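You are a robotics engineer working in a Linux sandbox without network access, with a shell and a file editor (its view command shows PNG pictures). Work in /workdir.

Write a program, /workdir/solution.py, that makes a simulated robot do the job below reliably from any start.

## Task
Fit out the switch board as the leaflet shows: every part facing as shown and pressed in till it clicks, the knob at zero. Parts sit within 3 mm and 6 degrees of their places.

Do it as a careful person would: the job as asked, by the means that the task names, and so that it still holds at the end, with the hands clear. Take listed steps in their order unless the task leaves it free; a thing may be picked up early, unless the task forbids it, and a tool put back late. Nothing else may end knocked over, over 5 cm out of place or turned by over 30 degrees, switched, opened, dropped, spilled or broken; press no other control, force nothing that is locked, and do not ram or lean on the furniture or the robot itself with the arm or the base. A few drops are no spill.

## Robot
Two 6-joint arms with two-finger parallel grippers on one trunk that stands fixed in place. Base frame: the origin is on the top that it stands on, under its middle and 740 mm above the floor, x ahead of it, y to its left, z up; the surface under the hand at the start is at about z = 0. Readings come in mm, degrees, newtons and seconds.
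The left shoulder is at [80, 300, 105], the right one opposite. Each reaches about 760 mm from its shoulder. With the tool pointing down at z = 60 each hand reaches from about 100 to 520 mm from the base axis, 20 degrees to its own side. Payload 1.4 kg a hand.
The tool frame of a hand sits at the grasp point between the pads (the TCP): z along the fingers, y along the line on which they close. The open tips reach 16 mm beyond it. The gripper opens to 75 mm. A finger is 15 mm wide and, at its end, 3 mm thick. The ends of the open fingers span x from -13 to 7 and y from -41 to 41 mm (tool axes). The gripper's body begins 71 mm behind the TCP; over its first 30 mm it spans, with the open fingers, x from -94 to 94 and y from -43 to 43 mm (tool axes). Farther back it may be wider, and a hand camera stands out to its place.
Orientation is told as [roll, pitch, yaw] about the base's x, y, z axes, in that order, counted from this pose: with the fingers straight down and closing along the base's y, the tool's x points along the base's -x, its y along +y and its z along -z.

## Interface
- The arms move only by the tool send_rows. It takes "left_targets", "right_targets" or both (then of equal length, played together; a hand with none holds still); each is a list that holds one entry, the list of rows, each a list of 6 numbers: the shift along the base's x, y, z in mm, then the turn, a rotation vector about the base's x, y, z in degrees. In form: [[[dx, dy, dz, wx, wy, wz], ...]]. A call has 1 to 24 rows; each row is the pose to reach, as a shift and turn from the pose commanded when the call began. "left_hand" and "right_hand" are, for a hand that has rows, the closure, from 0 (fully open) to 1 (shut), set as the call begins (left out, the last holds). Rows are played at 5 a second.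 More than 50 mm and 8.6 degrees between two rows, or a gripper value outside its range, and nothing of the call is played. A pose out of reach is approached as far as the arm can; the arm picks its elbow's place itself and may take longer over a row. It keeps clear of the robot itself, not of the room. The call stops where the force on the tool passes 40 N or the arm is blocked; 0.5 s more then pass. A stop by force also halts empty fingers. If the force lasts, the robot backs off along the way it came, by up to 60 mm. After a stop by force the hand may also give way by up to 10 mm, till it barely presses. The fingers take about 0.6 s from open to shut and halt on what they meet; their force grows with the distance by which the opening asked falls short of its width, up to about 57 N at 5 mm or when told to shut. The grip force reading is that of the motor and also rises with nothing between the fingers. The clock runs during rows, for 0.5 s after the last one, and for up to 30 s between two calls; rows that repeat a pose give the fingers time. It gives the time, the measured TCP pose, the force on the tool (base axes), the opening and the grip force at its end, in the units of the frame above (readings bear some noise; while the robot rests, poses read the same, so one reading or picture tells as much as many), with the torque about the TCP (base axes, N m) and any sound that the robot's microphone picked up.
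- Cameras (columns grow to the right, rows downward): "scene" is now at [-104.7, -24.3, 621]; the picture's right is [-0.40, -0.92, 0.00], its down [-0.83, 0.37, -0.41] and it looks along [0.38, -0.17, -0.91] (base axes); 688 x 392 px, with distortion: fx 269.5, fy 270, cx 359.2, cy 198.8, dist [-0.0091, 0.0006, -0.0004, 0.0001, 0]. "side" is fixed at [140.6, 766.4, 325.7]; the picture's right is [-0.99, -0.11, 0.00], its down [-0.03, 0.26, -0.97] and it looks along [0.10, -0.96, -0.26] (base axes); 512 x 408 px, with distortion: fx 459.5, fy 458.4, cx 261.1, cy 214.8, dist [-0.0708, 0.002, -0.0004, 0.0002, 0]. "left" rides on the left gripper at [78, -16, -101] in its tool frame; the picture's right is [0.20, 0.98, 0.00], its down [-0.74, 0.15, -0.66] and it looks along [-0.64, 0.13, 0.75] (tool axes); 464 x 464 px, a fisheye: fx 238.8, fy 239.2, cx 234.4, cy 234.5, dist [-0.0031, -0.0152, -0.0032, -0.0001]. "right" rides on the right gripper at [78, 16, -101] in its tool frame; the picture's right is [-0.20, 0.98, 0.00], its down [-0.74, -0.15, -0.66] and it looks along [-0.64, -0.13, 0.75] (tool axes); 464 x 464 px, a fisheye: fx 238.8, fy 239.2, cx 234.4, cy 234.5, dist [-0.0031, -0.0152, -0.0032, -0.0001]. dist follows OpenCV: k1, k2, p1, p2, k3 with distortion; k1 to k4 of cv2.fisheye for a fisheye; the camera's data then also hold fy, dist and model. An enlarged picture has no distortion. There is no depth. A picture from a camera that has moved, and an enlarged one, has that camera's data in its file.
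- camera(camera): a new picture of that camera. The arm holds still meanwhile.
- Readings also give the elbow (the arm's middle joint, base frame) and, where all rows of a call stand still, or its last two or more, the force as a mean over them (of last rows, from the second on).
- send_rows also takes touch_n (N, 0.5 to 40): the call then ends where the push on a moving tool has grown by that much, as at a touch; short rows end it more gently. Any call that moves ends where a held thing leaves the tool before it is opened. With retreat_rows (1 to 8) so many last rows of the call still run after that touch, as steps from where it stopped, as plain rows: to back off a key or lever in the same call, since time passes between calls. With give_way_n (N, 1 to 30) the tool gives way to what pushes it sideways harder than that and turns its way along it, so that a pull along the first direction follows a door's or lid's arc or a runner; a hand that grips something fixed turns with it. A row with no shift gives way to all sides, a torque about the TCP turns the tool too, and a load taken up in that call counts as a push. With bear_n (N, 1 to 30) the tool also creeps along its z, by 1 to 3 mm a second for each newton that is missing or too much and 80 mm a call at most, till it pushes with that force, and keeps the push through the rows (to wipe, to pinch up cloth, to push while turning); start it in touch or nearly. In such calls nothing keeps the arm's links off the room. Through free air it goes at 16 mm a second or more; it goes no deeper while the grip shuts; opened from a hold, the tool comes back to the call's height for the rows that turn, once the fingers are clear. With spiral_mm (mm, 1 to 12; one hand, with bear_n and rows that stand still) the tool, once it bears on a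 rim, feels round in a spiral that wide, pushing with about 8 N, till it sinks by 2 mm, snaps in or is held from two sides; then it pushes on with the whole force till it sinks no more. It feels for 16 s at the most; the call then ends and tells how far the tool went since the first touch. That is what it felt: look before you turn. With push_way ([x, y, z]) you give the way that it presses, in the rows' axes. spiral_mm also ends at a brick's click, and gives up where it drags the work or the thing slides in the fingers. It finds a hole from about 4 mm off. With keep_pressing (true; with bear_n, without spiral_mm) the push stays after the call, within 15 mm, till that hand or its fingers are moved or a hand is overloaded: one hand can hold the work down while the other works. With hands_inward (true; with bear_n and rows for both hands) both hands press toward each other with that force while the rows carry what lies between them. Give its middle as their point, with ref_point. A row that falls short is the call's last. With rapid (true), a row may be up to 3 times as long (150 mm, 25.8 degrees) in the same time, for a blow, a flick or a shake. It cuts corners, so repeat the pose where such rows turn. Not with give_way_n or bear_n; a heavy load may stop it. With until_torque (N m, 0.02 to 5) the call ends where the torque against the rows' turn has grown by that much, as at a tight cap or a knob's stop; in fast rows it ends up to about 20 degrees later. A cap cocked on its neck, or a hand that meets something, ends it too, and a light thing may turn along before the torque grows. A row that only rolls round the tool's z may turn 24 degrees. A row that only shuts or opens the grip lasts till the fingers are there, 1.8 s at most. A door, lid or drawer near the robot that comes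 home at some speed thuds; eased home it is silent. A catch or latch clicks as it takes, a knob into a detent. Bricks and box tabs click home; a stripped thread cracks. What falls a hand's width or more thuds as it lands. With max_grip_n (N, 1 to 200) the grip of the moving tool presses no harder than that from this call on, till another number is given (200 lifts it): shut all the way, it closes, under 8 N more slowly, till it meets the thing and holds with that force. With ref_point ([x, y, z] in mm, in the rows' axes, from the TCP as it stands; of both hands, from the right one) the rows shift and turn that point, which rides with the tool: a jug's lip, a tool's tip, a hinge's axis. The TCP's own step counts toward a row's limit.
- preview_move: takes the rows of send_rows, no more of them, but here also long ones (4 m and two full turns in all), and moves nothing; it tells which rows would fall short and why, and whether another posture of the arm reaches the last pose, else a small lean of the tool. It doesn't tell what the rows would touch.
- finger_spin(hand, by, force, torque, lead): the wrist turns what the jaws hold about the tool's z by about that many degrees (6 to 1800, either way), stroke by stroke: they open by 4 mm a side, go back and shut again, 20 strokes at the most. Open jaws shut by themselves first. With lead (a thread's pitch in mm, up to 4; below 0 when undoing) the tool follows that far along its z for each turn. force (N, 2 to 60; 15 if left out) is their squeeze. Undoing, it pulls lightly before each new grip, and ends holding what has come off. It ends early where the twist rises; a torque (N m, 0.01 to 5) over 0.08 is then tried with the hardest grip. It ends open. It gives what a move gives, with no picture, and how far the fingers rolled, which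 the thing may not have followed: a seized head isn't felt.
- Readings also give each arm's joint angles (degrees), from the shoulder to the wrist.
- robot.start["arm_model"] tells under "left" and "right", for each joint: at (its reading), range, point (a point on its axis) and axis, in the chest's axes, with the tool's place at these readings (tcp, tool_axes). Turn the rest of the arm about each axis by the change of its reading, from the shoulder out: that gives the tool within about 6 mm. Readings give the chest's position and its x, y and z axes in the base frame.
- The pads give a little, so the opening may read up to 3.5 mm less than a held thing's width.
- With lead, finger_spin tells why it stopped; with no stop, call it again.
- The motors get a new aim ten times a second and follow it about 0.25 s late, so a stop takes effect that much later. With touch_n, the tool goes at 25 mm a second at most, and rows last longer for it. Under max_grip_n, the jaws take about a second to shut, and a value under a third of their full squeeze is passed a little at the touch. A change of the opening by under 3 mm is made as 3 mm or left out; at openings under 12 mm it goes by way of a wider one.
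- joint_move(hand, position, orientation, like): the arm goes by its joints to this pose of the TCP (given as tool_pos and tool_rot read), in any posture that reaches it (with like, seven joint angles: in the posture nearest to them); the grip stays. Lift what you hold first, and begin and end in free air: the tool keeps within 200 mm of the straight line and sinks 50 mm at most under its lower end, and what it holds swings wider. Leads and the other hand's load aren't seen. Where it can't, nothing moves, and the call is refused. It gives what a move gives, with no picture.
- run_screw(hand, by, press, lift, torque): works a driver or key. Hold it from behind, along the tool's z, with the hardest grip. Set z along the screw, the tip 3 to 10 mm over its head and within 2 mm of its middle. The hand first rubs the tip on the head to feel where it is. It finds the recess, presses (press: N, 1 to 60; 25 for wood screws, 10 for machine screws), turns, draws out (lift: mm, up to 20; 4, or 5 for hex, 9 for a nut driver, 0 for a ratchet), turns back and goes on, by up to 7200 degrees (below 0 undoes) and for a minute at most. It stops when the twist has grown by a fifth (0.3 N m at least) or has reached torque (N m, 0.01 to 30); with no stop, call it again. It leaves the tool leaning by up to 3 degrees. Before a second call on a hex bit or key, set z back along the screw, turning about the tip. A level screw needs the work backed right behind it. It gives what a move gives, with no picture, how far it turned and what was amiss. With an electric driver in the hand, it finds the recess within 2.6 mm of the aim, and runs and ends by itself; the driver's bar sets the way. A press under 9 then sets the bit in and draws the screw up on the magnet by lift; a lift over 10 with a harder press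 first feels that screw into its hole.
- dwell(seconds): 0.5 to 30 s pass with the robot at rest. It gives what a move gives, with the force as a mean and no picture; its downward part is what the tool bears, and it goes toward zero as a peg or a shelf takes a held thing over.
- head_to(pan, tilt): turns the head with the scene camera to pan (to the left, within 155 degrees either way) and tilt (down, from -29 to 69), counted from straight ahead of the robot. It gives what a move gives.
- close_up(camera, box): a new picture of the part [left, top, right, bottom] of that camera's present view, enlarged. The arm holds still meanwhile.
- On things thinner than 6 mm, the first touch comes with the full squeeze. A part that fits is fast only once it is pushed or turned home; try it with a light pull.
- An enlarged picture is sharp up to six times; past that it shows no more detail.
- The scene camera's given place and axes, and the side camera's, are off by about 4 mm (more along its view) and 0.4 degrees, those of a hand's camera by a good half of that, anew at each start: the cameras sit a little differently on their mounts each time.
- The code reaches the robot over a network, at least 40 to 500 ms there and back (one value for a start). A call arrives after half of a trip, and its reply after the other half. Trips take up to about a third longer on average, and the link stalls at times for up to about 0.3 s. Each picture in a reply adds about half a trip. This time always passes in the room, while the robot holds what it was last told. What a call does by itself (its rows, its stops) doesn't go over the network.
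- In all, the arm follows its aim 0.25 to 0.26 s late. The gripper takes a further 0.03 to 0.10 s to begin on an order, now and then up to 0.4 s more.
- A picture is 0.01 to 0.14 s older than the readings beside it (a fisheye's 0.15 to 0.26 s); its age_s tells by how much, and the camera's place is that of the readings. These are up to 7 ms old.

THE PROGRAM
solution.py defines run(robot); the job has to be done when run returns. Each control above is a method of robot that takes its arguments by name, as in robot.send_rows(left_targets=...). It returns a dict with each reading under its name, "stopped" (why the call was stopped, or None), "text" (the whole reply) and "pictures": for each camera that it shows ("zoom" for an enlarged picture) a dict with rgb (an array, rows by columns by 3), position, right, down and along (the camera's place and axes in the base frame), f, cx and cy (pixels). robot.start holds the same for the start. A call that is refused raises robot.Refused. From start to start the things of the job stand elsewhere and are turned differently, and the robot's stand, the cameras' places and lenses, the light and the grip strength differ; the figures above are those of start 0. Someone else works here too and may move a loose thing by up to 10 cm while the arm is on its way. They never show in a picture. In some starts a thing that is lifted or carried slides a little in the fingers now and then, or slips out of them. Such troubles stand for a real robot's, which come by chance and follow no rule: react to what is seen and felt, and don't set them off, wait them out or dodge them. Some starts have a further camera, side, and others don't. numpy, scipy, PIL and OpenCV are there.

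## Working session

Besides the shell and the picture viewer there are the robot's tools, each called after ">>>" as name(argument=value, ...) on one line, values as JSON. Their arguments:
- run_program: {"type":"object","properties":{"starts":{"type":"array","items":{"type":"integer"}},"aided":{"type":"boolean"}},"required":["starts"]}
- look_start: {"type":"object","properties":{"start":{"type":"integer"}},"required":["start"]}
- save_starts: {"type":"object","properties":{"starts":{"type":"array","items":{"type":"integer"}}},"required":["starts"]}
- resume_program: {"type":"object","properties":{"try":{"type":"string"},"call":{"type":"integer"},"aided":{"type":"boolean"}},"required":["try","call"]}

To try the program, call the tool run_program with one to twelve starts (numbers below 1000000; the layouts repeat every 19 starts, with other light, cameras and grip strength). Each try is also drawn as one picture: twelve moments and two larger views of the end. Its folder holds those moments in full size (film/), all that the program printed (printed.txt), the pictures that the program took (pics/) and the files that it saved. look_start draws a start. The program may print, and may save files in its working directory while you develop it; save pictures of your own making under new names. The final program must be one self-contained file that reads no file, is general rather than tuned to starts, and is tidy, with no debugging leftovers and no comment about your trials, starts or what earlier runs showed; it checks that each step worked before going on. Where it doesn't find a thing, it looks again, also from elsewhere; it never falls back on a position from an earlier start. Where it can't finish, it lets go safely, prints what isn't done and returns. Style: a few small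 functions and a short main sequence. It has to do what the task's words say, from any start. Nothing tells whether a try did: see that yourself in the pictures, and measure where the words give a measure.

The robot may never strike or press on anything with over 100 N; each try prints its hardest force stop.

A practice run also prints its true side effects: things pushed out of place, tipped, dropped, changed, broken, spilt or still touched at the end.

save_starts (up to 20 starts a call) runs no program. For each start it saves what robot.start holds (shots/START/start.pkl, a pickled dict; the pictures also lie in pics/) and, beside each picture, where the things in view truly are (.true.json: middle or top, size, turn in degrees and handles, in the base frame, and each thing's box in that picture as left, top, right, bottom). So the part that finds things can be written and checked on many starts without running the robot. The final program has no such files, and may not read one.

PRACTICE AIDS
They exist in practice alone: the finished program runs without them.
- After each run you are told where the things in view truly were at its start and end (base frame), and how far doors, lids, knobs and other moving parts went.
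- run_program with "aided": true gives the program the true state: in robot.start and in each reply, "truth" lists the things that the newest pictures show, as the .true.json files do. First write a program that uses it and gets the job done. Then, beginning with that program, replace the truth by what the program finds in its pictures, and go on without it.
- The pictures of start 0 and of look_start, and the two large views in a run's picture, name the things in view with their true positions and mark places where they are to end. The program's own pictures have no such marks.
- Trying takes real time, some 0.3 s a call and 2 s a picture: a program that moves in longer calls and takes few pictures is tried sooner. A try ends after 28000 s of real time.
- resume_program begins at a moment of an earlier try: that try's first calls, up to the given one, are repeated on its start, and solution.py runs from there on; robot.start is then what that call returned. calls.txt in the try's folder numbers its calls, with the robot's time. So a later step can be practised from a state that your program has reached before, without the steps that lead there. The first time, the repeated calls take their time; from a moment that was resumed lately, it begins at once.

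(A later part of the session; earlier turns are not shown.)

```bash
cd /workdir && cat build.sh && cat src/10_geom.py src/20_models.py
```

```text
#!/bin/bash
# usage: build.sh [extra files]
cd /workdir; cat src/*.py > core.py; cat core.py "$@" > solution.py; python3 -m py_compile solution.py
"""Fits out a modular switch board with two arms, guided by the head camera and the hand cameras."""
import cv2
import numpy as np
from scipy.spatial import ConvexHull
from scipy.spatial.transform import Rotation


# ---------------------------------------------------------------- poses

def pose(xyz=(0, 0, 0), yaw=0.0, pitch=0.0, roll=0.0):
    T = np.eye(4)
    T[:3, :3] = Rotation.from_euler("xyz", [roll, pitch, yaw], degrees=True).as_matrix()
    T[:3, 3] = xyz
    return T


def shift(x=0.0, y=0.0, z=0.0):
    return pose((x, y, z))


def inv(T):
    return np.linalg.inv(T)


def carry(T, points):
    return np.asarray(points, float) @ T[:3, :3].T + T[:3, 3]


def moved(T, step):
    """T shifted (mm) and turned about its own origin (degrees), both along the outer frame's axes."""
    U = T.copy()
    U[:3, 3] += step[:3]
    U[:3, :3] = Rotation.from_rotvec(step[3:], degrees=True).as_matrix() @ T[:3, :3]
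    return U


def step_to(T, U):
    """The step for which moved(T, step) is U."""
    return np.r_[U[:3, 3] - T[:3, 3], Rotation.from_matrix(U[:3, :3] @ T[:3, :3].T).as_rotvec(degrees=True)]


def parts_of(step, mm, degrees):
    """Into how many parts a step is to be cut so that none is longer than this."""
    return int(max(norm(step[:3]) / mm, norm(step[3:]) / degrees)) + 1


def yaw_of(T):
    return np.degrees(np.arctan2(T[1, 0], T[0, 0]))


def lean_of(T):
    return np.degrees(np.arccos(np.clip(T[2, 2], -1, 1)))


def unit(v):
    return v / np.maximum(np.linalg.norm(v, axis=-1, keepdims=True), 1e-9)


def norm(v):
    return float(np.linalg.norm(v))


# ---------------------------------------------------------------- shapes
# A thing's frame: x along the rows, y toward the board's upper edge, z out of its face, origin under its foot.
# A tint is the direction in RGB in which a piece differs from what surrounds it; ANY is any contrast.

LIGHT, DARK, ANY = (0.4, 0.5, 0.77), (-0.58, -0.58, -0.58), (0, 0, 0)
REDDER, YELLOWER, GREENER = (0.85, -0.35, -0.4), (0.65, 0.5, -0.57), (-0.6, -0.3, -0.74)
BLUER, PURPLER, BLACKER = (0.1, 0.5, 0.86), (0.55, -0.55, 0.63), (-0.2, -0.55, -0.81)


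def oblong(w, l, x=0.0, y=0.0):
    return np.array([[-w, -l], [w, -l], [w, l], [-w, l]]) / 2 + [x, y]


def disc(d, x=0.0, y=0.0, n=24):
    a = np.arange(n) * 2 * np.pi / n
    return np.c_[np.cos(a), np.sin(a)] * d / 2 + [x, y]


def stack(*layers):
    """The corners of a convex body, given as (outline, height) layers."""
    return np.vstack([np.c_[outline, np.full(len(outline), z)] for outline, z in layers])


def block(outline, z0, z1, bevel=0.0):
    inner = outline - bevel * (np.sign(outline - outline.mean(0)) if len(outline) == 4 else unit(outline - outline.mean(0)))
    return stack((outline, z0), (outline, z1 - bevel), (inner, z1))


class Shape:
    """Convex bodies and flat marks, kept as points along their edges and as half spaces that hide things."""

    def __init__(self, spacing=1.5):
        self.spacing, self.rows, self.bodies = spacing, [], []

    def _edge(self, a, b, n1, n2, inside, tint):
        length = norm(b - a)
        n = max(1, int(length / self.spacing))
        if length > 0.7:
            self.rows += [np.r_[a + (b - a) * (i + 0.5) / n, (b - a) / length, n1, n2, inside, tint] for i in range(n)]

    def body(self, corners, tint=None):
        hull = ConvexHull(corners)
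        self.bodies.append((np.unique(hull.equations.round(5), axis=0), corners))
        for i, j in ([] if tint is None else np.argwhere(hull.neighbors > np.arange(len(hull.neighbors))[:, None])):
            n1, n2 = hull.equations[i, :3], hull.equations[hull.neighbors[i, j], :3]
            if n1 @ n2 < 0.9999:
                self._edge(*corners[np.delete(hull.simplices[i], j)], n1, n2, corners.mean(0), tint)
        return self

    def mark(self, outline, z, tint, T=np.eye(4)):
        corners = carry(T, stack((outline, z)))
        for a, b in zip(corners, np.roll(corners, 1, 0)):
            self._edge(a, b, T[:3, 2], -T[:3, 2], corners.mean(0), tint)
        return self

    def done(self):
        """Drops the edges along which two bodies join."""
        rows = np.array(self.rows).reshape(-1, 6, 3)
        for a, b in ((2, 3), (3, 2)):
            for planes, _ in self.bodies:
                probes = rows[:, 0] + 0.3 * rows[:, a] - 0.1 * rows[:, b]
                rows = rows[np.any(probes @ planes[:, :3].T + planes[:, 3] > 0, 1) | (np.sum(rows[:, a] * rows[:, b], 1) < -0.999)]
        self.rows = rows
        return self

    def joined(self, other, T):
        """This shape with another fixed to it at pose T."""
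        both, rows = Shape(), other.rows @ T[:3, :3].T
        rows[:, [0, 4]] += T[:3, 3]
        rows[:, 5] = other.rows[:, 5]
        both.rows = np.concatenate([self.rows, rows])
        both.bodies = self.bodies + [(planes @ inv(T), carry(T, corners)) for planes, corners in other.bodies]
        return both


G = dict(bc=1.58, bh=3.3, bw=19.35, bl=40.14, pw=21.68, pl=44.25, pz=24.63, bev=0.05, rw=18.5, rl=38.57, rz=36.04, ra=5.57, mw=12.46, ml=4.52, my=14.29, lw=13.43, ll=23.37, lz=36.32, fh=9.64, eh=8.04, ey=10.98, sh=6.24, sx=9.49, sy=-11.01, gx=-13.75, gy=19.36, gw=12.14, gl=4.06, sp=6.98, xw=200.0, xl=150.0, xz=35.09, sw=20.56, sl=40.9, pitch=22.5, row=34.0, ly=65.95, lbw=60.31, lbl=11.5, cw=136.5, cl=46.5, kd=27.0, kt=26.0, kz=5.0, kb=1.0, kmw=3.0, kml=9.0, kmy=8.0, fd=16.98, fz=14.3, fb=0.67, nw=40.0, nl=42.0, nz0=17.0, nz1=35.0, nb=2.0, nd=32.22, bw2=41.81, pw2=44.27)
PITCH, ROW, BOX_TOP, SHOULDER, FACE = 22.5, 34.0, 38.0, 25.0, 33.0


def module(wide, tint):
    w, l, c = G['bw2'] if wide else G['bw'], G['bl'], G['bc']
    s = Shape().body(stack((oblong(w - 2 * c, l - 2 * c), 0), (oblong(w, l), G['bh']), (oblong(w, l), G['pz'])), ANY)
    return s.body(block(oblong(G['pw2'] if wide else G['pw'], G['pl']), G['pz'], FACE, G['bev']), tint)


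def rocker(tint, mark_tint):
    T = pose((0, 0, G['rz']), roll=G['ra'])
    s = module(False, tint).body(carry(T, block(oblong(G['rw'], G['rl']), -5, 0, 0.3)), tint)
    return s.mark(oblong(G['mw'], G['ml'], 0, G['my']), 0.1, mark_tint, T)


def finger(side):
    """One finger in the tool's axes, with its pad at y = 0."""
    layers = [(np.array([[back, inner], [front, inner], [front, outer], [back, outer]]) * [1, side], z) for z, back, front, inner, outer in [
        (16, -4, 5.7, 0.3, 2.7), (14.5, -7.7, 5.9, 0.3, 3.3), (-11, -29.4, 5.8, 1, 7.9), (-28, -45.5, 6.1, 2.4, 14.6), (-52, -95, 8, 2, 25), (-62, -95, 8, 2, 25)]]
    s = Shape(1.0).body(stack(*layers[:3]), DARK).body(stack(*layers[2:4]), DARK).body(stack(*layers[3:5])).body(stack(*layers[4:]))
    s.rows = [row for row in s.rows if abs(row[5]) > 0.1 or row[2] > 15]
    return s


def make_shapes():
    box = Shape(2.5).body(block(oblong(G['xw'], G['xl']), G['xz'], BOX_TOP), DARK).body(block(oblong(203, 153), 0, 35))
    box.mark(oblong(G['lbw'], G['lbl'], 0, G['ly']), BOX_TOP, YELLOWER)
    for x, y, wide in [(-2.5, 1, 0), (-1.5, 1, 0), (-.5, 1, 0), (.5, 1, 0), (2, 1, 1), (-2.5, -1, 0), (-1.5, -1, 0), (-.5, -1, 0), (1, -1, 1), (2.5, -1, 0)]:
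        box.mark(oblong(G['sw'] + wide * G['pitch'], G['sl'], x * G['pitch'], y * G['row']), BOX_TOP, ANY)
    socket = module(True, LIGHT).mark(disc(G['eh'], 0, G['ey']), FACE, DARK)
    for x in (-1, 1):
        socket.mark(disc(G['sh'], x * G['sx'], G['sy']), FACE, DARK)
    regulator = module(True, BLUER).mark(oblong(G['gw'], G['gl'], G['gx'], G['gy']), FACE, REDDER)
    regulator.body(block(disc(G['sp'], n=12), FACE, 43, 0.5), DARK)
    dome = [(disc(G['nd'] * np.cos(a)), 51 - G['nd'] / 2 * (1 - np.sin(a))) for a in np.radians(np.arange(0, 90, 10))]
    lamp = Shape().body(block(oblong(G['nw'], G['nl']), G['nz0'], G['nz1'], G['nb']), PURPLER).body(stack(*dome), LIGHT)
    knob = Shape().body(block(disc(G['kd']), 0, G['kz']), ANY).body(block(disc(G['kt']), G['kz'], 17, G['kb']), ANY)
    knob.mark(oblong(G['kmw'], G['kml'], 0, G['kmy']), 17, LIGHT)
    cover, cw, cl = Shape(2.5), G['cw'], G['cl']
    for w, l, x, y in [(220, 2 * ROW - cl, 0, 0)] + [p for k in (-1, 1) for p in [
            (220, 85 - ROW - cl / 2, 0, k * (85 + ROW + cl / 2) / 2), (110 - cw / 2, cl, k * (55 + cw / 4), ROW), (110 - cw / 2, cl, k * (55 + cw / 4), -ROW)]]:
        cover.body(block(oblong(w, l, x, y), 0, 8), YELLOWER)
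    shapes = dict(cover=cover,
        box=box, switch=rocker(LIGHT, (0, -0.7, -0.7)), geyser=rocker(REDDER, (0, 0.7, 0.7)), socket=socket, regulator=regulator,
        pilot=module(False, LIGHT).body(block(oblong(G['lw'], G['ll']), FACE, G['lz'], 0.5), GREENER),
        fuse=module(False, YELLOWER).mark(disc(G['fh']), FACE, DARK), lamp=lamp, knob=knob, palm=Shape().body(block(oblong(112, 90, -39), -140, -60)), finger=finger(1), thumb=finger(-1),
        carrier=Shape().body(block(disc(G['fd']), G['fz'], 30, G['fb']), ANY))
    return {kind: shape.done() for kind, shape in shapes.items()}


SHAPES = make_shapes()


class Thing:
    def __init__(self, kind, T):
        self.kind, self.T, self.match, self.seen, self.own = kind, T, 0.0, 0, None

    @property
    def shape(self):
        return self.own or SHAPES[self.kind]
```

```bash
cd /workdir && cat src/30_fit.py src/40_kin.py
```

```text
# ---------------------------------------------------------------- pictures and edge fitting

class View:
    """A picture with its camera; T is the camera's pose in the world and is refined by fit().

    riders are the things that move with the camera, in its own axes."""

    def __init__(self, picture):
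        self.data, self.rgb = picture, np.asarray(picture["rgb"])
        self.smooth = cv2.GaussianBlur(self.rgb.astype(np.float32), (0, 0), 0.7)
        self.T = np.eye(4)
        self.T[:3, :3] = Rotation.from_matrix(np.array([picture[k] for k in ("right", "down", "along")]).T).as_matrix()
        self.T[:3, 3] = picture["position"]
        self.fisheye = picture.get("model") == "fisheye"
        self.riders = []

    def project(self, points):
        d, (x, y, z) = self.data, np.moveaxis(carry(inv(self.T), points), -1, 0)
        if self.fisheye:
            r = np.hypot(x, y) + 1e-9
            a = np.minimum(np.arctan2(r, z), 1.35)
            scale = a * np.polyval(list(d["dist"])[::-1] + [1], a * a) / r
            x, y = x * scale, y * scale
        else:
            k1, k2, p1, p2, _ = d.get("dist", np.zeros(5))
            x, y = x / np.maximum(z, 1), y / np.maximum(z, 1)
            r2 = np.minimum(x * x + y * y, 4)
            scale = 1 + k1 * r2 + k2 * r2 * r2
            x, y = x * scale + 2 * p1 * x * y + p2 * (r2 + 2 * x * x), y * scale + 2 * p2 * x * y + p1 * (r2 + 2 * y * y)
        return np.stack([d["cx"] + d["f"] * x, d["cy"] + d.get("fy", d["f"]) * y], -1)

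    def holds(self, uv, margin=4):
        h, w = self.rgb.shape[:2]
        ok = (uv[..., 0] > margin) & (uv[..., 0] < w - margin) & (uv[..., 1] > margin) & (uv[..., 1] < h - margin)
        return ok & (np.linalg.norm(uv - [self.data["cx"], self.data["cy"]], axis=-1) < 0.52 * w if self.fisheye else True)

    def colours(self, uv, image=None):
        flat = uv.reshape(len(uv), -1, 2).astype(np.float32)
        found = cv2.remap(self.smooth if image is None else image, flat, None, cv2.INTER_LINEAR, borderMode=cv2.BORDER_REPLICATE)
        return found.reshape(uv.shape[:-1] + (-1,))


def hidden(points, eye, things, margin=-0.15):
    """Which points lie behind a body of one of the things, seen from eye."""
    out = np.zeros(len(points), bool)
    for thing in things:
        p, e = carry(inv(thing.T), points), carry(inv(thing.T), eye)
        rays = unit(p - e)
        for planes, corners in thing.shape.bodies:
            centre = corners.mean(0)
            near = np.flatnonzero(~out & (np.linalg.norm(np.cross(rays, centre - e), axis=1) < np.linalg.norm(corners - centre, axis=1).max() + 2))
            height, slope = p[near] @ planes[:, :3].T + planes[:, 3] - margin, (e - p[near]) @ planes[:, :3].T
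            t = -height / np.where(np.abs(slope) < 1e-9, 1e-9, slope)
            enter, leave = np.where(slope < 0, t, 0).max(1, initial=0), np.where(slope >= 0, t, 1).min(1, initial=1)
            out[near] = enter < leave
    return out


def outline(view, thing, others):
    """The rows of a thing's shape that lie on a visible outline."""
    rows, eye = thing.shape.rows, carry(inv(thing.T), view.T[:3, 3])
    ray = eye - rows[:, 0]
    rows = rows[(np.sum(ray * rows[:, 2], 1) > 0) != (np.sum(ray * rows[:, 3], 1) > 0)]
    rows = rows[view.holds(view.project(carry(thing.T, rows[:, 0])))]
    rows = rows[~hidden(carry(inv(view.T) @ thing.T, rows[:, 0]), np.zeros(3), view.riders, 1.0)]
    return rows[~hidden(carry(thing.T, rows[:, 0]), view.T[:3, 3], [thing] + [o for o in others if o is not thing])]


def trace(view, T, rows):
    """World points, their pixels, the inward normals there, and pixels along the normal per mm of world shift."""
    points = carry(T, rows[:, 0])
    uv = view.project(points)
    slopes = np.stack([view.project(points + 0.1 * axis) - uv for axis in np.eye(3)], -1) * 10
    along = unit(np.einsum("nij,nj->ni", slopes, rows[:, 1] @ T[:3, :3].T))
    normal = along[:, ::-1] * [1, -1]
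    normal *= np.where(np.einsum("ni,nij,nj->n", normal, slopes, carry(T, rows[:, 4]) - points) < 0, -1, 1)[:, None]
    return points, uv, normal, np.einsum("ni,nij->nj", normal, slopes)


def contrast(change, tint):
    """How much a colour change across an edge looks like that edge."""
    signed = np.sum(change * tint, -1)
    return np.where(np.any(tint != 0, -1), np.maximum(signed, 0), 0.8 * np.linalg.norm(change, axis=-1))


def find_edges(view, uv, normal, tint, reach):
    """For each point, the offset along its normal to the likeliest edge within reach, and that edge's weight."""
    s = np.arange(-reach - 1.5, reach + 1.6, 0.5)
    line = uv[:, None] + s[None, :, None] * normal[:, None]
    along = (normal[:, ::-1] * [1, -1])[:, None]
    profile = sum(view.colours(line + k * along) for k in (-1.3, 0, 1.3)) / 3
    strength = contrast(profile[:, 4:] - profile[:, :-4], tint[:, None])
    relative = strength / (profile[:, 2:-2].mean(-1) + 25)
    peak = (strength[:, 1:-1] >= strength[:, :-2]) & (strength[:, 1:-1] > strength[:, 2:])
    worth = peak * relative[:, 1:-1] ** 2 / (relative[:, 1:-1] ** 2 + 0.12 ** 2)
    best, n = np.argmax(worth * np.exp(-0.5 * (s[3:-3] / (0.7 * reach)) ** 2), 1), np.arange(len(uv))
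    a, b, c = strength[n, best], strength[n, best + 1], strength[n, best + 2]
    return s[3:-3][best] + 0.25 * np.clip((a - c) / np.minimum(a - 2 * b + c, -1e-6), -1, 1), worth[n, best]


def fit(view, slack, free, others=(), reaches=(5, 4, 3, 2, 1.5, 1.5), anchors=None):
    """Refines the camera's pose and those of the free things so that their outlines lie on the picture's edges.

    slack is how far the camera may be off and free maps each thing to its own: 6 numbers in mm and degrees."""
    things = list(free)
    everything = things + [o for o in others if o not in free]
    start = [(anchors or {}).get(t, t.T).copy() for t in [view] + things]
    prior = 1 / np.concatenate([slack] + [free[t] for t in things]) ** 2
    for turn, reach in enumerate(reaches):
        if turn % 2 == 0:
            rows = [outline(view, t, everything) for t in things]
        blocks, found = [], []
        for k, t in enumerate(things):
            t.seen, t.match = len(rows[k]), 0.0
            if t.seen:
                points, uv, normal, slope = trace(view, t.T, rows[k])
                offset, weight = find_edges(view, uv, normal, rows[k][:, 5], reach)
                J = np.zeros((len(uv), len(prior)))
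                J[:, :6] = -np.c_[slope, np.radians(np.cross(points - view.T[:3, 3], slope))]
                J[:, 6 * k + 6:6 * k + 12] = np.c_[slope, np.radians(np.cross(points - t.T[:3, 3], slope))]
                blocks.append(J)
                found.append(np.c_[offset, weight])
                t.match = float(np.mean(weight * np.exp(-0.5 * (offset / 1.0) ** 2)))
        if not blocks:
            return
        J, (offset, weight) = np.vstack(blocks), np.vstack(found).T
        back = np.concatenate([step_to(now, was) for now, was in zip([view.T] + [t.T for t in things], start)])
        step = np.zeros(len(prior))
        for scale in np.array([0.8, 0.5, 0.35, 0.3]) * reach:
            w = weight / (1 + ((offset - J @ step) / scale) ** 2) ** 2 / (0.4 * reach) ** 2
            step = np.linalg.solve(J.T @ (J * w[:, None]) + np.diag(prior), J.T @ (w * offset) + prior * back)
        view.T = moved(view.T, step[:6])
        for k, t in enumerate(things):
            t.T = moved(t.T, step[6 * k + 6:6 * k + 12])


def total_match(things):
    return sum(t.match * t.seen for t in things) / max(sum(t.seen for t in things), 1)


def likely_steps(view, things, others, slack):
    """The steps of the camera, within slack, that bring the things' outlines best onto edges, patch by patch."""
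    parts = [(t, outline(view, t, others)) for t in things]
    parts = [(*trace(view, t.T, rows)[:3], rows[:, 5], np.full(len(rows), k)) for k, (t, rows) in enumerate(parts) if len(rows)]
    if not parts:
        return []
    points, uv, normal, tint, owner = (np.concatenate(p)[::1 + sum(map(len, p)) // 700] for p in zip(*parts))
    patch = np.unique(np.c_[owner, uv // 70], axis=0, return_inverse=True)[1].ravel()
    member = (patch == np.arange(patch.max() + 1)[:, None]).astype(np.float32)
    centres = member @ points / member.sum(1)[:, None]
    slopes = np.stack([view.project(carry(view.T @ inv(moved(view.T, 0.1 * e)), centres)) - view.project(centres) for e in np.eye(6)], -1) * 10
    pace = np.clip(2.5 * np.median(np.linalg.norm(slopes * slack, axis=2)) / 18, 1.0, 4.0)
    soft = np.log(cv2.GaussianBlur(view.smooth, (0, 0), 0.6 * pace) + 25)
    spots = uv[:, None] + pace * np.stack(np.meshgrid(*[np.arange(-18, 19)] * 2), -1).reshape(1, -1, 2)
    strength = contrast(view.colours(spots + pace * normal[:, None], soft) - view.colours(spots - pace * normal[:, None], soft), tint[:, None])
    maps = (member @ (strength / (strength + 0.25))).reshape(-1, 37, 37) / member.sum(1)[:, None, None]
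    maps = (maps - maps.mean((1, 2), keepdims=True)).clip(0) ** 2 * member.sum(1)[:, None, None] / len(uv)
    rng = np.random.default_rng(0)
    swarms = rng.normal(size=(4, 2000, 6)) * np.array([0.5, 1, 1, 1.3])[:, None, None]
    for blur in (2.0, 1.5, 1.0, 0.7, 0.5, 0.5):
        table = np.pad([cv2.GaussianBlur(m, (0, 0), blur) for m in maps], [(0, 0), (1, 1), (1, 1)])
        u, v = np.rint(np.einsum("pij,snj->isnp", slopes * slack / pace, swarms) + 19).astype(int).clip(0, 38)
        score = np.log(table[np.arange(len(maps)), v, u].sum(-1) + 1e-9) - 0.02 * np.sum(swarms ** 2, -1)
        best = np.take_along_axis(swarms, np.argsort(-score)[:, :30, None], 1)
        a, b, c = (best[:, rng.integers(30, size=1000)] for _ in range(3))
        swarms = np.concatenate([best, a + 0.5 * (b - c) + 0.05 * blur * rng.normal(size=a.shape)], 1)
    return best[:, 0] * slack


FIXED = np.full(6, 1e-3)


def locate_camera(view, things, others, slack):
    """Finds the camera's pose from things whose places are known; returns how well they match."""
    start, best, tried = view.T.copy(), (-1.0, view.T.copy()), []
    for step in [np.zeros(6), *likely_steps(view, things, others, slack)]:
        if all(np.abs((step - other) / slack).max() > 0.3 for other in tried):
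            tried.append(step)
            view.T = moved(start, step)
            fit(view, slack, {t: FIXED for t in things}, others, (5, 4, 3, 2), {view: start})
            best = max(best, (total_match(things), view.T.copy()), key=lambda b: b[0])
    view.T = best[1]
    return best[0]


# ---------------------------------------------------------------- kinematics

DOWN = np.diag([-1.0, 1, -1, 1])
JOINTS = [0, 1, 3, 4, 5, 6]
LEVER = np.array([1, 1, 1, 3.5, 3.5, 3.5])


class Chain:
    """An arm's six joints, in degrees."""

    def __init__(self, model, chest):
        self.q0, self.range = np.array(model["at"])[JOINTS], np.array(model["range"])[JOINTS]
        self.points, self.axes = np.array(model["point"])[JOINTS] + chest, unit(np.array(model["axis"])[JOINTS])
        self.tool = shift(*np.add(model["tcp"], chest))
        self.tool[:3, :3] = Rotation.from_matrix(np.array(model["tool_axes"]).T).as_matrix()

    def forward(self, q, slopes=False):
        T, axes, points = np.eye(4), [], []
        for R, axis, point in zip(Rotation.from_rotvec(self.axes * (q - self.q0)[:, None], degrees=True).as_matrix(), self.axes, self.points):
            axes.append(T[:3, :3] @ axis)
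            points.append(carry(T, point))
            T = T @ np.r_[np.c_[R, point - R @ point], [[0, 0, 0, 1]]]
        T = T @ self.tool
        return (T, np.c_[np.radians(np.cross(axes, T[:3, 3] - points)), axes].T) if slopes else T

    def inverse(self, target, q=None, margin=3.0):
        """The joint angles nearest to a tool pose, and by how much they miss it."""
        q = self.q0 if q is None else q
        for _ in range(40):
            T, J = self.forward(q, True)
            miss, J = step_to(T, target) * LEVER, J * LEVER[:, None]
            step = np.linalg.solve(J.T @ J + 0.01 * np.eye(6), J.T @ miss)
            was, q = q, np.clip(q + step * min(1, 25 / max(np.abs(step).max(), 1e-9)), self.range[:, 0] + margin, self.range[:, 1] - margin)
            if np.abs(q - was).max() < 0.003:
                break
        return q, norm(miss)


def read_pose(reply, side):
    roll, pitch, yaw = reply[side + "_tool_rot"]
    return pose(reply[side + "_tool_pos"], yaw, pitch, roll) @ DOWN
```

```bash
cd /workdir && cat src/50_hand.py src/60_job.py
```

```text
# ---------------------------------------------------------------- hands

SAG = np.array([0, 2.8, -2.3, 2.9, 0, 0])
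STIFFNESS = np.radians([85, 85, 85, 5.7, 5.7, 5.7]) * 1000


def slack(mm, degrees):
    return np.array([mm] * 3 + [degrees] * 3, float)


class Hand:
    """An arm with its gripper and camera. Poses are true ones; sightings tell how the readings differ from them.

    A joint trails its aim by bias + drag when it moves up and by bias - drag when it moves down."""

    def __init__(self, robot, side):
        self.robot, self.side = robot, side
        self.chain = Chain(robot.start["arm_model"][side], robot.start["chest position"])
        self.bias, self.drag = np.array([0, -0.3, 0.23, -0.2, -0.12, 0.1]), np.array([0.43, 1.3, 1.05, 0.95, 1.0, 0.9])
        self.reading, self.sightings, self.travel = read_pose(robot.start, side), [], 0.0
        self.held, self.grip, self.clicks = None, None, 0
        self.note(robot.start)
        self.aim = self.q
        self.lens = View(robot.start["pictures"][side])
        self.lens.T = nominal = inv(self.reading) @ self.lens.T
        fingers = self.parts()[:2]
        locate_camera(self.lens, fingers, fingers, slack(2, 0.2))
        fit(self.lens, slack(2, 0.2), {t: FIXED for t in fingers}, anchors={self.lens: nominal})

    def parts(self):
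        return [Thing("finger", shift(y=self.width / 2)), Thing("thumb", shift(y=-self.width / 2)), Thing("palm", np.eye(4))]

    def note(self, reply):
        was, self.reading = self.reading, read_pose(reply, self.side)
        self.travel += norm(step_to(was, self.reading) * LEVER)
        self.q = self.chain.inverse(self.reading, np.array(reply[self.side + "_joint angles"])[JOINTS], 0)[0]
        self.width, self.force = reply[self.side + "_width"], np.array(reply[self.side + "_wrist_force"])
        self.clicks += any(word in reply.get("text", "") for word in ("snap", "click"))

    def _traits(self, reading):
        q = self.chain.inverse(reading, self.q)[0]
        J = self.chain.forward(q, True)[1]
        return q, J, self.travel, step_to(self.chain.forward(q), self.chain.forward(q + SAG))

    def error(self, reading):
        """The step from a read pose to the true one, by a Gaussian process over the sightings."""
        def covariance(a, b):
            near = np.exp(-0.5 * np.sum(((a[0] - b[0]) / [50, 35, 35, 35, 40, 90]) ** 2))
            recent = np.exp(-abs(a[2] - b[2]) / 150 - 0.5 * np.sum(((a[0] - b[0]) / 25) ** 2))
            return a[1] @ b[1].T + np.diag(slack(16, 1) * (1 + 0.5 * near + 0.08 * recent))
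        here, past = self._traits(reading), self.sightings[-24:]
        if not past:
            return here[3]
        K = np.block([[covariance(a, b) for b, _ in past] for a, _ in past]) + np.diag(np.tile(slack(0.02, 0.002), len(past)))
        return here[3] + np.hstack([covariance(here, b) for b, _ in past]) @ np.linalg.solve(K, np.concatenate([e - a[3] for a, e in past]))

    def sighted(self, T):
        self.sightings.append((self._traits(self.reading), step_to(self.reading, T)))

    @property
    def T(self):
        return moved(self.reading, self.error(self.reading))

    def as_read(self, T):
        reading = T
        for _ in range(3):
            reading = moved(reading, step_to(moved(reading, self.error(reading)), T))
        return reading

    def send(self, aims, width=None, **options):
        """Plays joint aims; False if the robot stopped short."""
        rows, last = [], self.aim
        for aim in aims:
            n = parts_of(step_to(self.chain.forward(last), self.chain.forward(aim)), 44, 7.5)
            rows += [last + (aim - last) * (i + 1) / n for i in range(n)]
            last = aim
        if width is not None:
            options[self.side + "_hand"] = float(np.clip(1 - width / 75, 0, 1))
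        for i in range(0, len(rows), 24):
            origin = self.chain.forward(self.aim)
            options[self.side + "_targets"] = [[step_to(origin, self.chain.forward(q)).round(3).tolist() for q in rows[i:i + 24]]]
            reply = self.robot.send_rows(**options)
            self.note(reply)
            self.aim = rows[i:i + 24][-1]
            if reply["stopped"] or "bear_n" in options:
                self.relax()
                return not reply["stopped"]
        return True

    def relax(self):
        """Sets the robot's aim to where the arm is, which ends any push and makes the aim known again."""
        self.aim = self.q
        roll, pitch, yaw = Rotation.from_matrix((self.reading @ DOWN)[:3, :3]).as_euler("xyz", degrees=True)
        self.note(self.robot.joint_move(hand=self.side, position=self.reading[:3, 3].tolist(), orientation=[roll, pitch, yaw],
                                        like=np.insert(self.q, 2, 0).tolist()))

    def follow(self, joints, width=None):
        """Leads the joints through these angles, aiming past each by what its friction holds back."""
        joints = np.array([self.q, *joints])
        way = np.sign(np.gradient(joints, axis=0)) * (np.ptp(joints, axis=0) > 0.2)
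        aims = joints + self.bias + way * self.drag
        return self.send([*aims, aims[-1]], width)

    def move(self, *targets, pace=40.0, width=None):
        """Moves the tool along straight lines, pace mm at a time."""
        joints, start = [self.q], self.reading
        for target in map(self.as_read, targets):
            step = step_to(start, target)
            n = parts_of(step, pace, 7)
            for i in range(n):
                joints.append(self.chain.inverse(moved(start, step * (i + 1) / n), joints[-1])[0])
            start = target
        return self.follow(joints[1:], width)

    def settle(self, T):
        """Comes to a pose with a short run-up of every joint, from above and in the sense in which the tool sinks."""
        goal = self.as_read(T)
        q = self.chain.inverse(goal, self.q)[0]
        sinking = np.linalg.solve(self.chain.forward(q, True)[1], [0, 0, -1, 0, 0, 0])
        way = np.r_[1, np.sign(sinking[1:4]), 1, 1]
        aim = q + self.bias + way * self.drag
        run_up = way * (2 * self.drag + np.r_[1, np.clip(np.abs(sinking[1:4]) * 12, 1, 2.5), 1.3, 1.3])
        self.send([aim - k * run_up for k in (1, 1, 1, 0.6, 0.4, 0.2, 0, 0)])
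        short = np.clip(q - self.q, -1, 1)
        self.bias, self.drag = self.bias + 0.35 * short, self.drag + 0.15 * way * short

    def push(self, T, point, newtons):
        """Aims so that this point of the tool, stopped at pose T, bears straight down with about that force."""
        q = self.chain.inverse(self.as_read(T), self.q)[0]
        force = np.array([0, 0, -newtons])
        J = self.chain.forward(q, True)[1]
        give = (np.degrees(J[:3].T @ force) + J[3:].T @ np.cross(T[:3, :3] @ point, force)) / STIFFNESS
        aim = q + self.bias + give + np.clip(give, -self.drag, self.drag)
        return self.send([self.aim + (aim - self.aim) * k for k in (0.25, 0.5, 0.75, 1, 1, 1)])

    def jaws(self, width):
        self.send([self.aim] * 4, width)

    def picture(self, centre=None, half=80):
        """A view through the hand's camera, enlarged about a point of the tool if one is given; posed in the tool's axes."""
        if centre is None:
            view = View(self.robot.camera(camera=self.side)["pictures"][self.side])
        else:
            u, v = self.lens.project(centre)
            view = View(self.robot.close_up(camera=self.side, box=[u - half, v - half, u + half, v + half])["pictures"]["zoom"])
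        view.T = self.lens.T
        riders = self.parts() + ([Thing(self.held.kind, self.grip)] if self.held else [])
        view.riders = [Thing(t.kind, inv(view.T) @ t.T) for t in riders]
        return view


# ---------------------------------------------------------------- seeing with a hand

ON_THE_TABLE = np.array([1.0, 1.0, 0.2, 0.1, 0.1, 1.5])
PAD, TIP = np.array([-2.5, 0, 10]), np.array([2.0, 0, 16])


def look(hand, things):
    """Finds the hand's true pose, and refines those of the things, from a picture."""
    view = hand.picture()
    view.T = guess = hand.T @ view.T
    room = slack(5, 2) if hand.sightings else slack(8, 3)
    match = locate_camera(view, things, things, room)
    fit(view, room, {t: ON_THE_TABLE for t in things}, anchors={view: guess})
    if match > 0.3:
        hand.sighted(view.T @ inv(hand.lens.T))
    return view


def squared(grip):
    """A held part's pose in the tool as flat pads leave it: midway between them and square to them."""
    across = grip[:3, np.argmax(np.abs(grip[1, :3]))]
    square = moved(grip, np.r_[0, 0, 0, np.degrees(np.cross(across * np.sign(across[1]), [0, 1, 0]))])
    square[1, 3] = 0
    return square


def examine(hand, things):
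    """Finds from a close view how the held part sits in the fingers, and refines the hand's pose."""
    view = hand.picture(carry(hand.grip, [0, 0, 15]))
    riders, part = view.riders, Thing(hand.held.kind, hand.grip)
    around = [Thing(t.kind, inv(hand.T) @ t.T) for t in things]
    view.riders = riders[:-1]
    locate_camera(view, [part], around, slack(3, 1))
    part.T, view.T = hand.lens.T @ inv(view.T) @ part.T, hand.lens.T
    fit(view, FIXED, {part: np.array([4, 0.7, 4, 1, 5, 1])}, around, (6, 5, 4, 3, 2, 2), {part: squared(part.T)})
    hand.grip = part.T
    view.riders[3:] = [Thing(part.kind, inv(view.T) @ part.T)]
    view.T = hand.T @ view.T
    fit(view, slack(0.5, 0.2), {t: FIXED for t in things}, reaches=(4, 3, 2, 2))
    hand.sighted(view.T @ inv(hand.lens.T))
    return view, part


def tool_at(T, point, turn, tilt):
    """The tool's pose with a point of its own at the origin of T, leaning by tilt toward its camera."""
    return T @ pose((0, 0, 0), turn, -tilt) @ DOWN @ shift(*-point)
```

```bash
cd /workdir && cat exp/common.py exp/trace.py exp/e5.py show.py dev.py; nproc; free -g
```

```text
KIND={'surface box':'box','switch module':'switch','fan regulator module':'regulator','socket module':'socket','fuse module':'fuse','pilot lamp module':'pilot','geyser switch module':'geyser','cover plate':'cover','regulator knob':'knob','fuse carrier':'carrier','night lamp':'lamp'}
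import pickle
np.set_printoptions(precision=2,suppress=True,linewidth=190)
def true_things(reply):
    return [Thing(KIND[o['name']],pose(o['centre'][:2]+[o['foot_top_z'][0]],o['yaw'])) for o in reply['truth'] if KIND.get(o['name']) in SHAPES]
SHOTS=[]; LOG=[]
_look,_examine=look,examine
def look(hand,things,*a,**k):
    T0=hand.T; v=_look(hand,things,*a,**k)
    print('  look',round(total_match(things),2),step_to(T0,hand.T))
    SHOTS.append(('look',v.data,v.T,[(t.kind,t.T,t.own and t.own.__dict__) for t in things],[(t.kind,t.T) for t in v.riders],None)); return v
def examine(hand,things,*a,**k):
    T0,g0=hand.T,hand.grip; v,p=_examine(hand,things,*a,**k)
    print('  examine',round(p.match,2),step_to(g0,hand.grip),'cam',step_to(T0,hand.T),'sq',step_to(squared(hand.grip),hand.grip)[[1,3,5]])
    SHOTS.append(('exam',v.data,v.T,[(t.kind,t.T,t.own and t.own.__dict__) for t in things],[(t.kind,t.T) for t in v.riders[:3]],(p.kind,v.T@inv(hand.lens.T)@p.T))); return v,p
_note=Hand.note
def note(self,r):
    _note(self,r)
    for l in r.get('text','').split('\n'):
        if l and not l.startswith(('left_','right_','t:','chest','head pan','left joints','right joints')): print('   >>',l)
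Hand.note=note
def run(robot):
    th=true_things(robot.start); box=[t for t in th if t.kind=='box'][0]
    h,R=Hand(robot,'left'),Hand(robot,'right')
    R.move(pose((250,-450,150),-20)@DOWN)
    sw=[t for t in th if t.kind=='switch'][::-1]
    try:
      for k,(t,(x,y)) in enumerate(zip(sw,[(-2.5,1),(-1.5,1),(-.5,1)])):
        tilt=14
        G_=lambda: tool_at(t.T@shift(z=28.6),PAD,0,tilt)
        h.move(shift(z=60)@G_(),width=62); look(h,th)
        for i in range(3):
            h.settle(shift(z=24)@G_()); look(h,th); e=step_to(h.T,shift(z=24)@G_()); print('hover',e,t.match)
            if norm(e[:2])<2: break
        if t.match<.4: print('moved'); continue
        h.move(G_(),pace=6); print('down',step_to(h.T,G_())); look(h,th)
        grip=inv(h.T)@t.T; h.jaws(0); print('width',h.width,step_to(h.T,G_()))
        th.remove(t); h.held,h.grip=t,squared(grip)
        h.move(shift(z=65)@G_()); examine(h,th)
        P=lambda z: box.T@shift(x*PITCH,y*ROW,BOX_TOP+z)
        h.move(P(32)@inv(h.grip)); look(h,th); examine(h,th)
        z=4 if k==0 else 17
        for i in range(5):
            h.settle(P(z)@inv(h.grip)); print(' pre',step_to(h.T@h.grip,P(z))); look(h,th); examine(h,th); e=step_to(h.T@h.grip,P(z)); print('over',e,h.bias,h.drag)
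            if norm(e[:2])<.9: break
        h.move(P(-14)@inv(h.grip),pace=4); print('in',step_to(h.T@h.grip,P(-14)),h.force); look(h,th); examine(h,th); e=step_to(h.T@h.grip,P(-14)); print('in',e)
        if e[2]<-8:
            h.send([h.aim]*2,bear_n=10,spiral_mm=4,push_way=[0,0,-1]); look(h,th); examine(h,th); e=step_to(h.T@h.grip,P(-14)); print('in',e)
        h.jaws(54); t.T=P(-21); h.held=None; th.append(t)
        h.move(shift(z=40)@h.T,pace=12); h.jaws(0); v=look(h,th)
        fit(v,FIXED,{t:np.array([.3,.3,5,.5,.5,.5])},th); print('rest',step_to(P(-24.2),t.T),t.match)
        C_=lambda: tool_at(P(-22+35.6),TIP,0,tilt)
        h.settle(shift(z=8)@C_()); look(h,th); print('above',step_to(h.T,C_()))
        h.move(shift(z=-2)@C_(),pace=4); print('touch',step_to(h.T,C_()),h.force); c0=h.clicks
        for n in (5,10,15,20,25,30,35):
            ok=h.push(C_(),TIP,n); print('push',n,step_to(h.T,C_()),h.force,h.aim-h.q); LOG.append((n,h.aim,h.q,h.force))
            if not ok: break
        h.move(shift(z=40)@C_(),pace=15); v=look(h,th)
        fit(v,FIXED,{t:np.array([.3,.3,5,.5,.5,.5])},th); print('seated',step_to(P(-24.2),t.T),t.match)
        th.remove(t); box.own=box.shape.joined(t.shape,inv(box.T)@P(-24.2))
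    finally:
        pickle.dump(SHOTS,open('shots.pkl','wb')); pickle.dump((LOG,h.chain.__dict__),open('log.pkl','wb'))
import sys; sys.path.insert(0,'/workdir')
from dev import *
import core as C, pickle
def thing(a):
    t=C.Thing(a[0],a[1])
    if len(a)>2 and a[2]: t.own=C.Shape(); t.own.__dict__=a[2]
    return t
def shot(s):
    tag,p,T,th,rid,held=s[:6]; v=C.View(p); v.T=T; v.riders=[thing(a) for a in rid]
    return v,[thing(a) for a in th]+([thing(held)] if held else [])
if __name__=='__main__':
    S=pickle.load(open(sys.argv[1]+'/shots.pkl','rb'))
    idx=eval(sys.argv[2]) if len(sys.argv)>2 else range(len(S))
    k=float(sys.argv[3]) if len(sys.argv)>3 else 1
    ims=[]
    for i in idx:
        if i>=len(S): break
        v,th=shot(S[i]); im=draw(C,v,th if len(sys.argv)<5 else [],k=k,gamma=.7); cv2.putText(im,f'{i} {S[i][0]}',(3,14),0,.5,(255,255,0)); ims.append(im)
    tile(ims,max(1,min(len(ims),int(1900//ims[0].shape[1]))),'pics/m1.png')
import json,numpy as np,cv2
from PIL import Image
def load(path):
    p=json.load(open(path+'.json'))
    p={k:(np.array(v,float) if isinstance(v,list) else v) for k,v in p.items()}
    p['rgb']=np.array(Image.open(path+'.png').convert('RGB'))
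    return p
def proj(p,P):
    d=np.asarray(P,float)-p['position']
    x,y,z=d@p['right'],d@p['down'],d@p['along']
    return np.stack([p['cx']+p['f']*x/z,p['cy']+p.get('fy',p['f'])*y/z],-1)
def rect(p,x0,x1,y0,y1,z,s=5,gamma=1.0,grid=10):
    xs=np.arange(x1,x0,-1/s); ys=np.arange(y1,y0,-1/s)
    X,Y=np.meshgrid(xs,ys,indexing='ij')
    uv=proj(p,np.stack([X,Y,np.full_like(X,z)],-1)).astype(np.float32)
    im=cv2.remap(p['rgb'],uv[...,0],uv[...,1],cv2.INTER_CUBIC)
    im=(255*(im/255.)**gamma).astype(np.uint8)
    for x in np.arange(np.ceil(x0/grid)*grid,x1,grid):
        v=int((x1-x)*s); cv2.line(im,(0,v),(8,v),(255,255,0)); cv2.putText(im,str(int(x)),(10,v+4),0,0.35,(255,255,0))
    for y in np.arange(np.ceil(y0/grid)*grid,y1,grid):
        u=int((y1-y)*s); cv2.line(im,(u,0),(u,8),(255,255,0)); cv2.putText(im,str(int(y)),(u-10,20),0,0.35,(255,255,0))
    return im
KIND={'surface box':'box','switch module':'switch','fan regulator module':'regulator','socket module':'socket','fuse module':'fuse','pilot lamp module':'pilot','geyser switch module':'geyser','cover plate':'cover','regulator knob':'knob','fuse carrier':'carrier','night lamp':'lamp'}
def truth_things(C,s):
    t=json.load(open(f'/workdir/shots/{s%19}/pics/000_scene.true.json'))['things']
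    return [C.Thing(KIND[o['name']],C.pose(o['centre'][:2]+[o['foot_top_z'][0]],o['yaw'])) for o in t if KIND.get(o['name']) in C.SHAPES]
def draw(C,view,things,others=None,k=2,gamma=1.0):
    im=cv2.resize((255*(view.rgb/255.)**gamma).astype(np.uint8),None,fx=k,fy=k,interpolation=cv2.INTER_CUBIC)
    for t in things:
        rows=C.outline(view,t,things if others is None else others)
        if not len(rows): continue
        _,uv,n,_=C.trace(view,t.T,rows); off,w=C.find_edges(view,uv,n,rows[:,5],2)
        for p,o,ww in zip(uv,off,w):
            cv2.circle(im,tuple(int(round(v*16)) for v in (p+.5)*k-.5),14,(0,255,0) if abs(o)<.8 and ww>.3 else (255,0,255),-1,cv2.LINE_AA,4)
    return im
def tile(ims,cols,out):
    h=max(i.shape[0] for i in ims);w=max(i.shape[1] for i in ims)
    W=np.zeros((h*((len(ims)+cols-1)//cols),w*cols,3),np.uint8)
    for k,i in enumerate(ims): W[k//cols*h:k//cols*h+i.shape[0],k%cols*w:k%cols*w+i.shape[1]]=i
    Image.fromarray(W).save(out)
def plot(series,size=(460,330),title=''):
    W,H=size; im=np.full((H,W,3),255,np.uint8); X=np.concatenate([s[0] for s in series]); Y=np.concatenate([s[1] for s in series])
    x0,x1,y0,y1=X.min(),X.max()+1e-9,Y.min(),Y.max()+1e-9; cols=[(200,0,0),(0,0,220),(0,140,0),(200,120,0),(150,0,150),(0,150,150)]
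    f=lambda x,y:(int(45+(x-x0)/(x1-x0)*(W-55)),int(H-20-(y-y0)/(y1-y0)*(H-40)))
    for y in np.linspace(y0,y1,6): cv2.line(im,f(x0,y),f(x1,y),(225,225,225)); cv2.putText(im,f'{y:.2f}',(0,f(x0,y)[1]),0,.4,(0,0,0))
    for x in np.linspace(x0,x1,6): cv2.putText(im,f'{x:.1f}',(f(x,y0)[0]-12,H-4),0,.4,(0,0,0))
    for k,(x,y) in enumerate(series):
        P=[f(a,b) for a,b in zip(x,y)]
        for a,b in zip(P,P[1:]): cv2.line(im,a,b,cols[k%6])
        for a in P: cv2.circle(im,a,2,cols[k%6],-1)
    cv2.putText(im,title,(50,14),0,.5,(0,0,0)); return im
2
               total        used        free      shared  buff/cache   available
Mem:               3           0           3           0           0           3
Swap:              0           0           0
```

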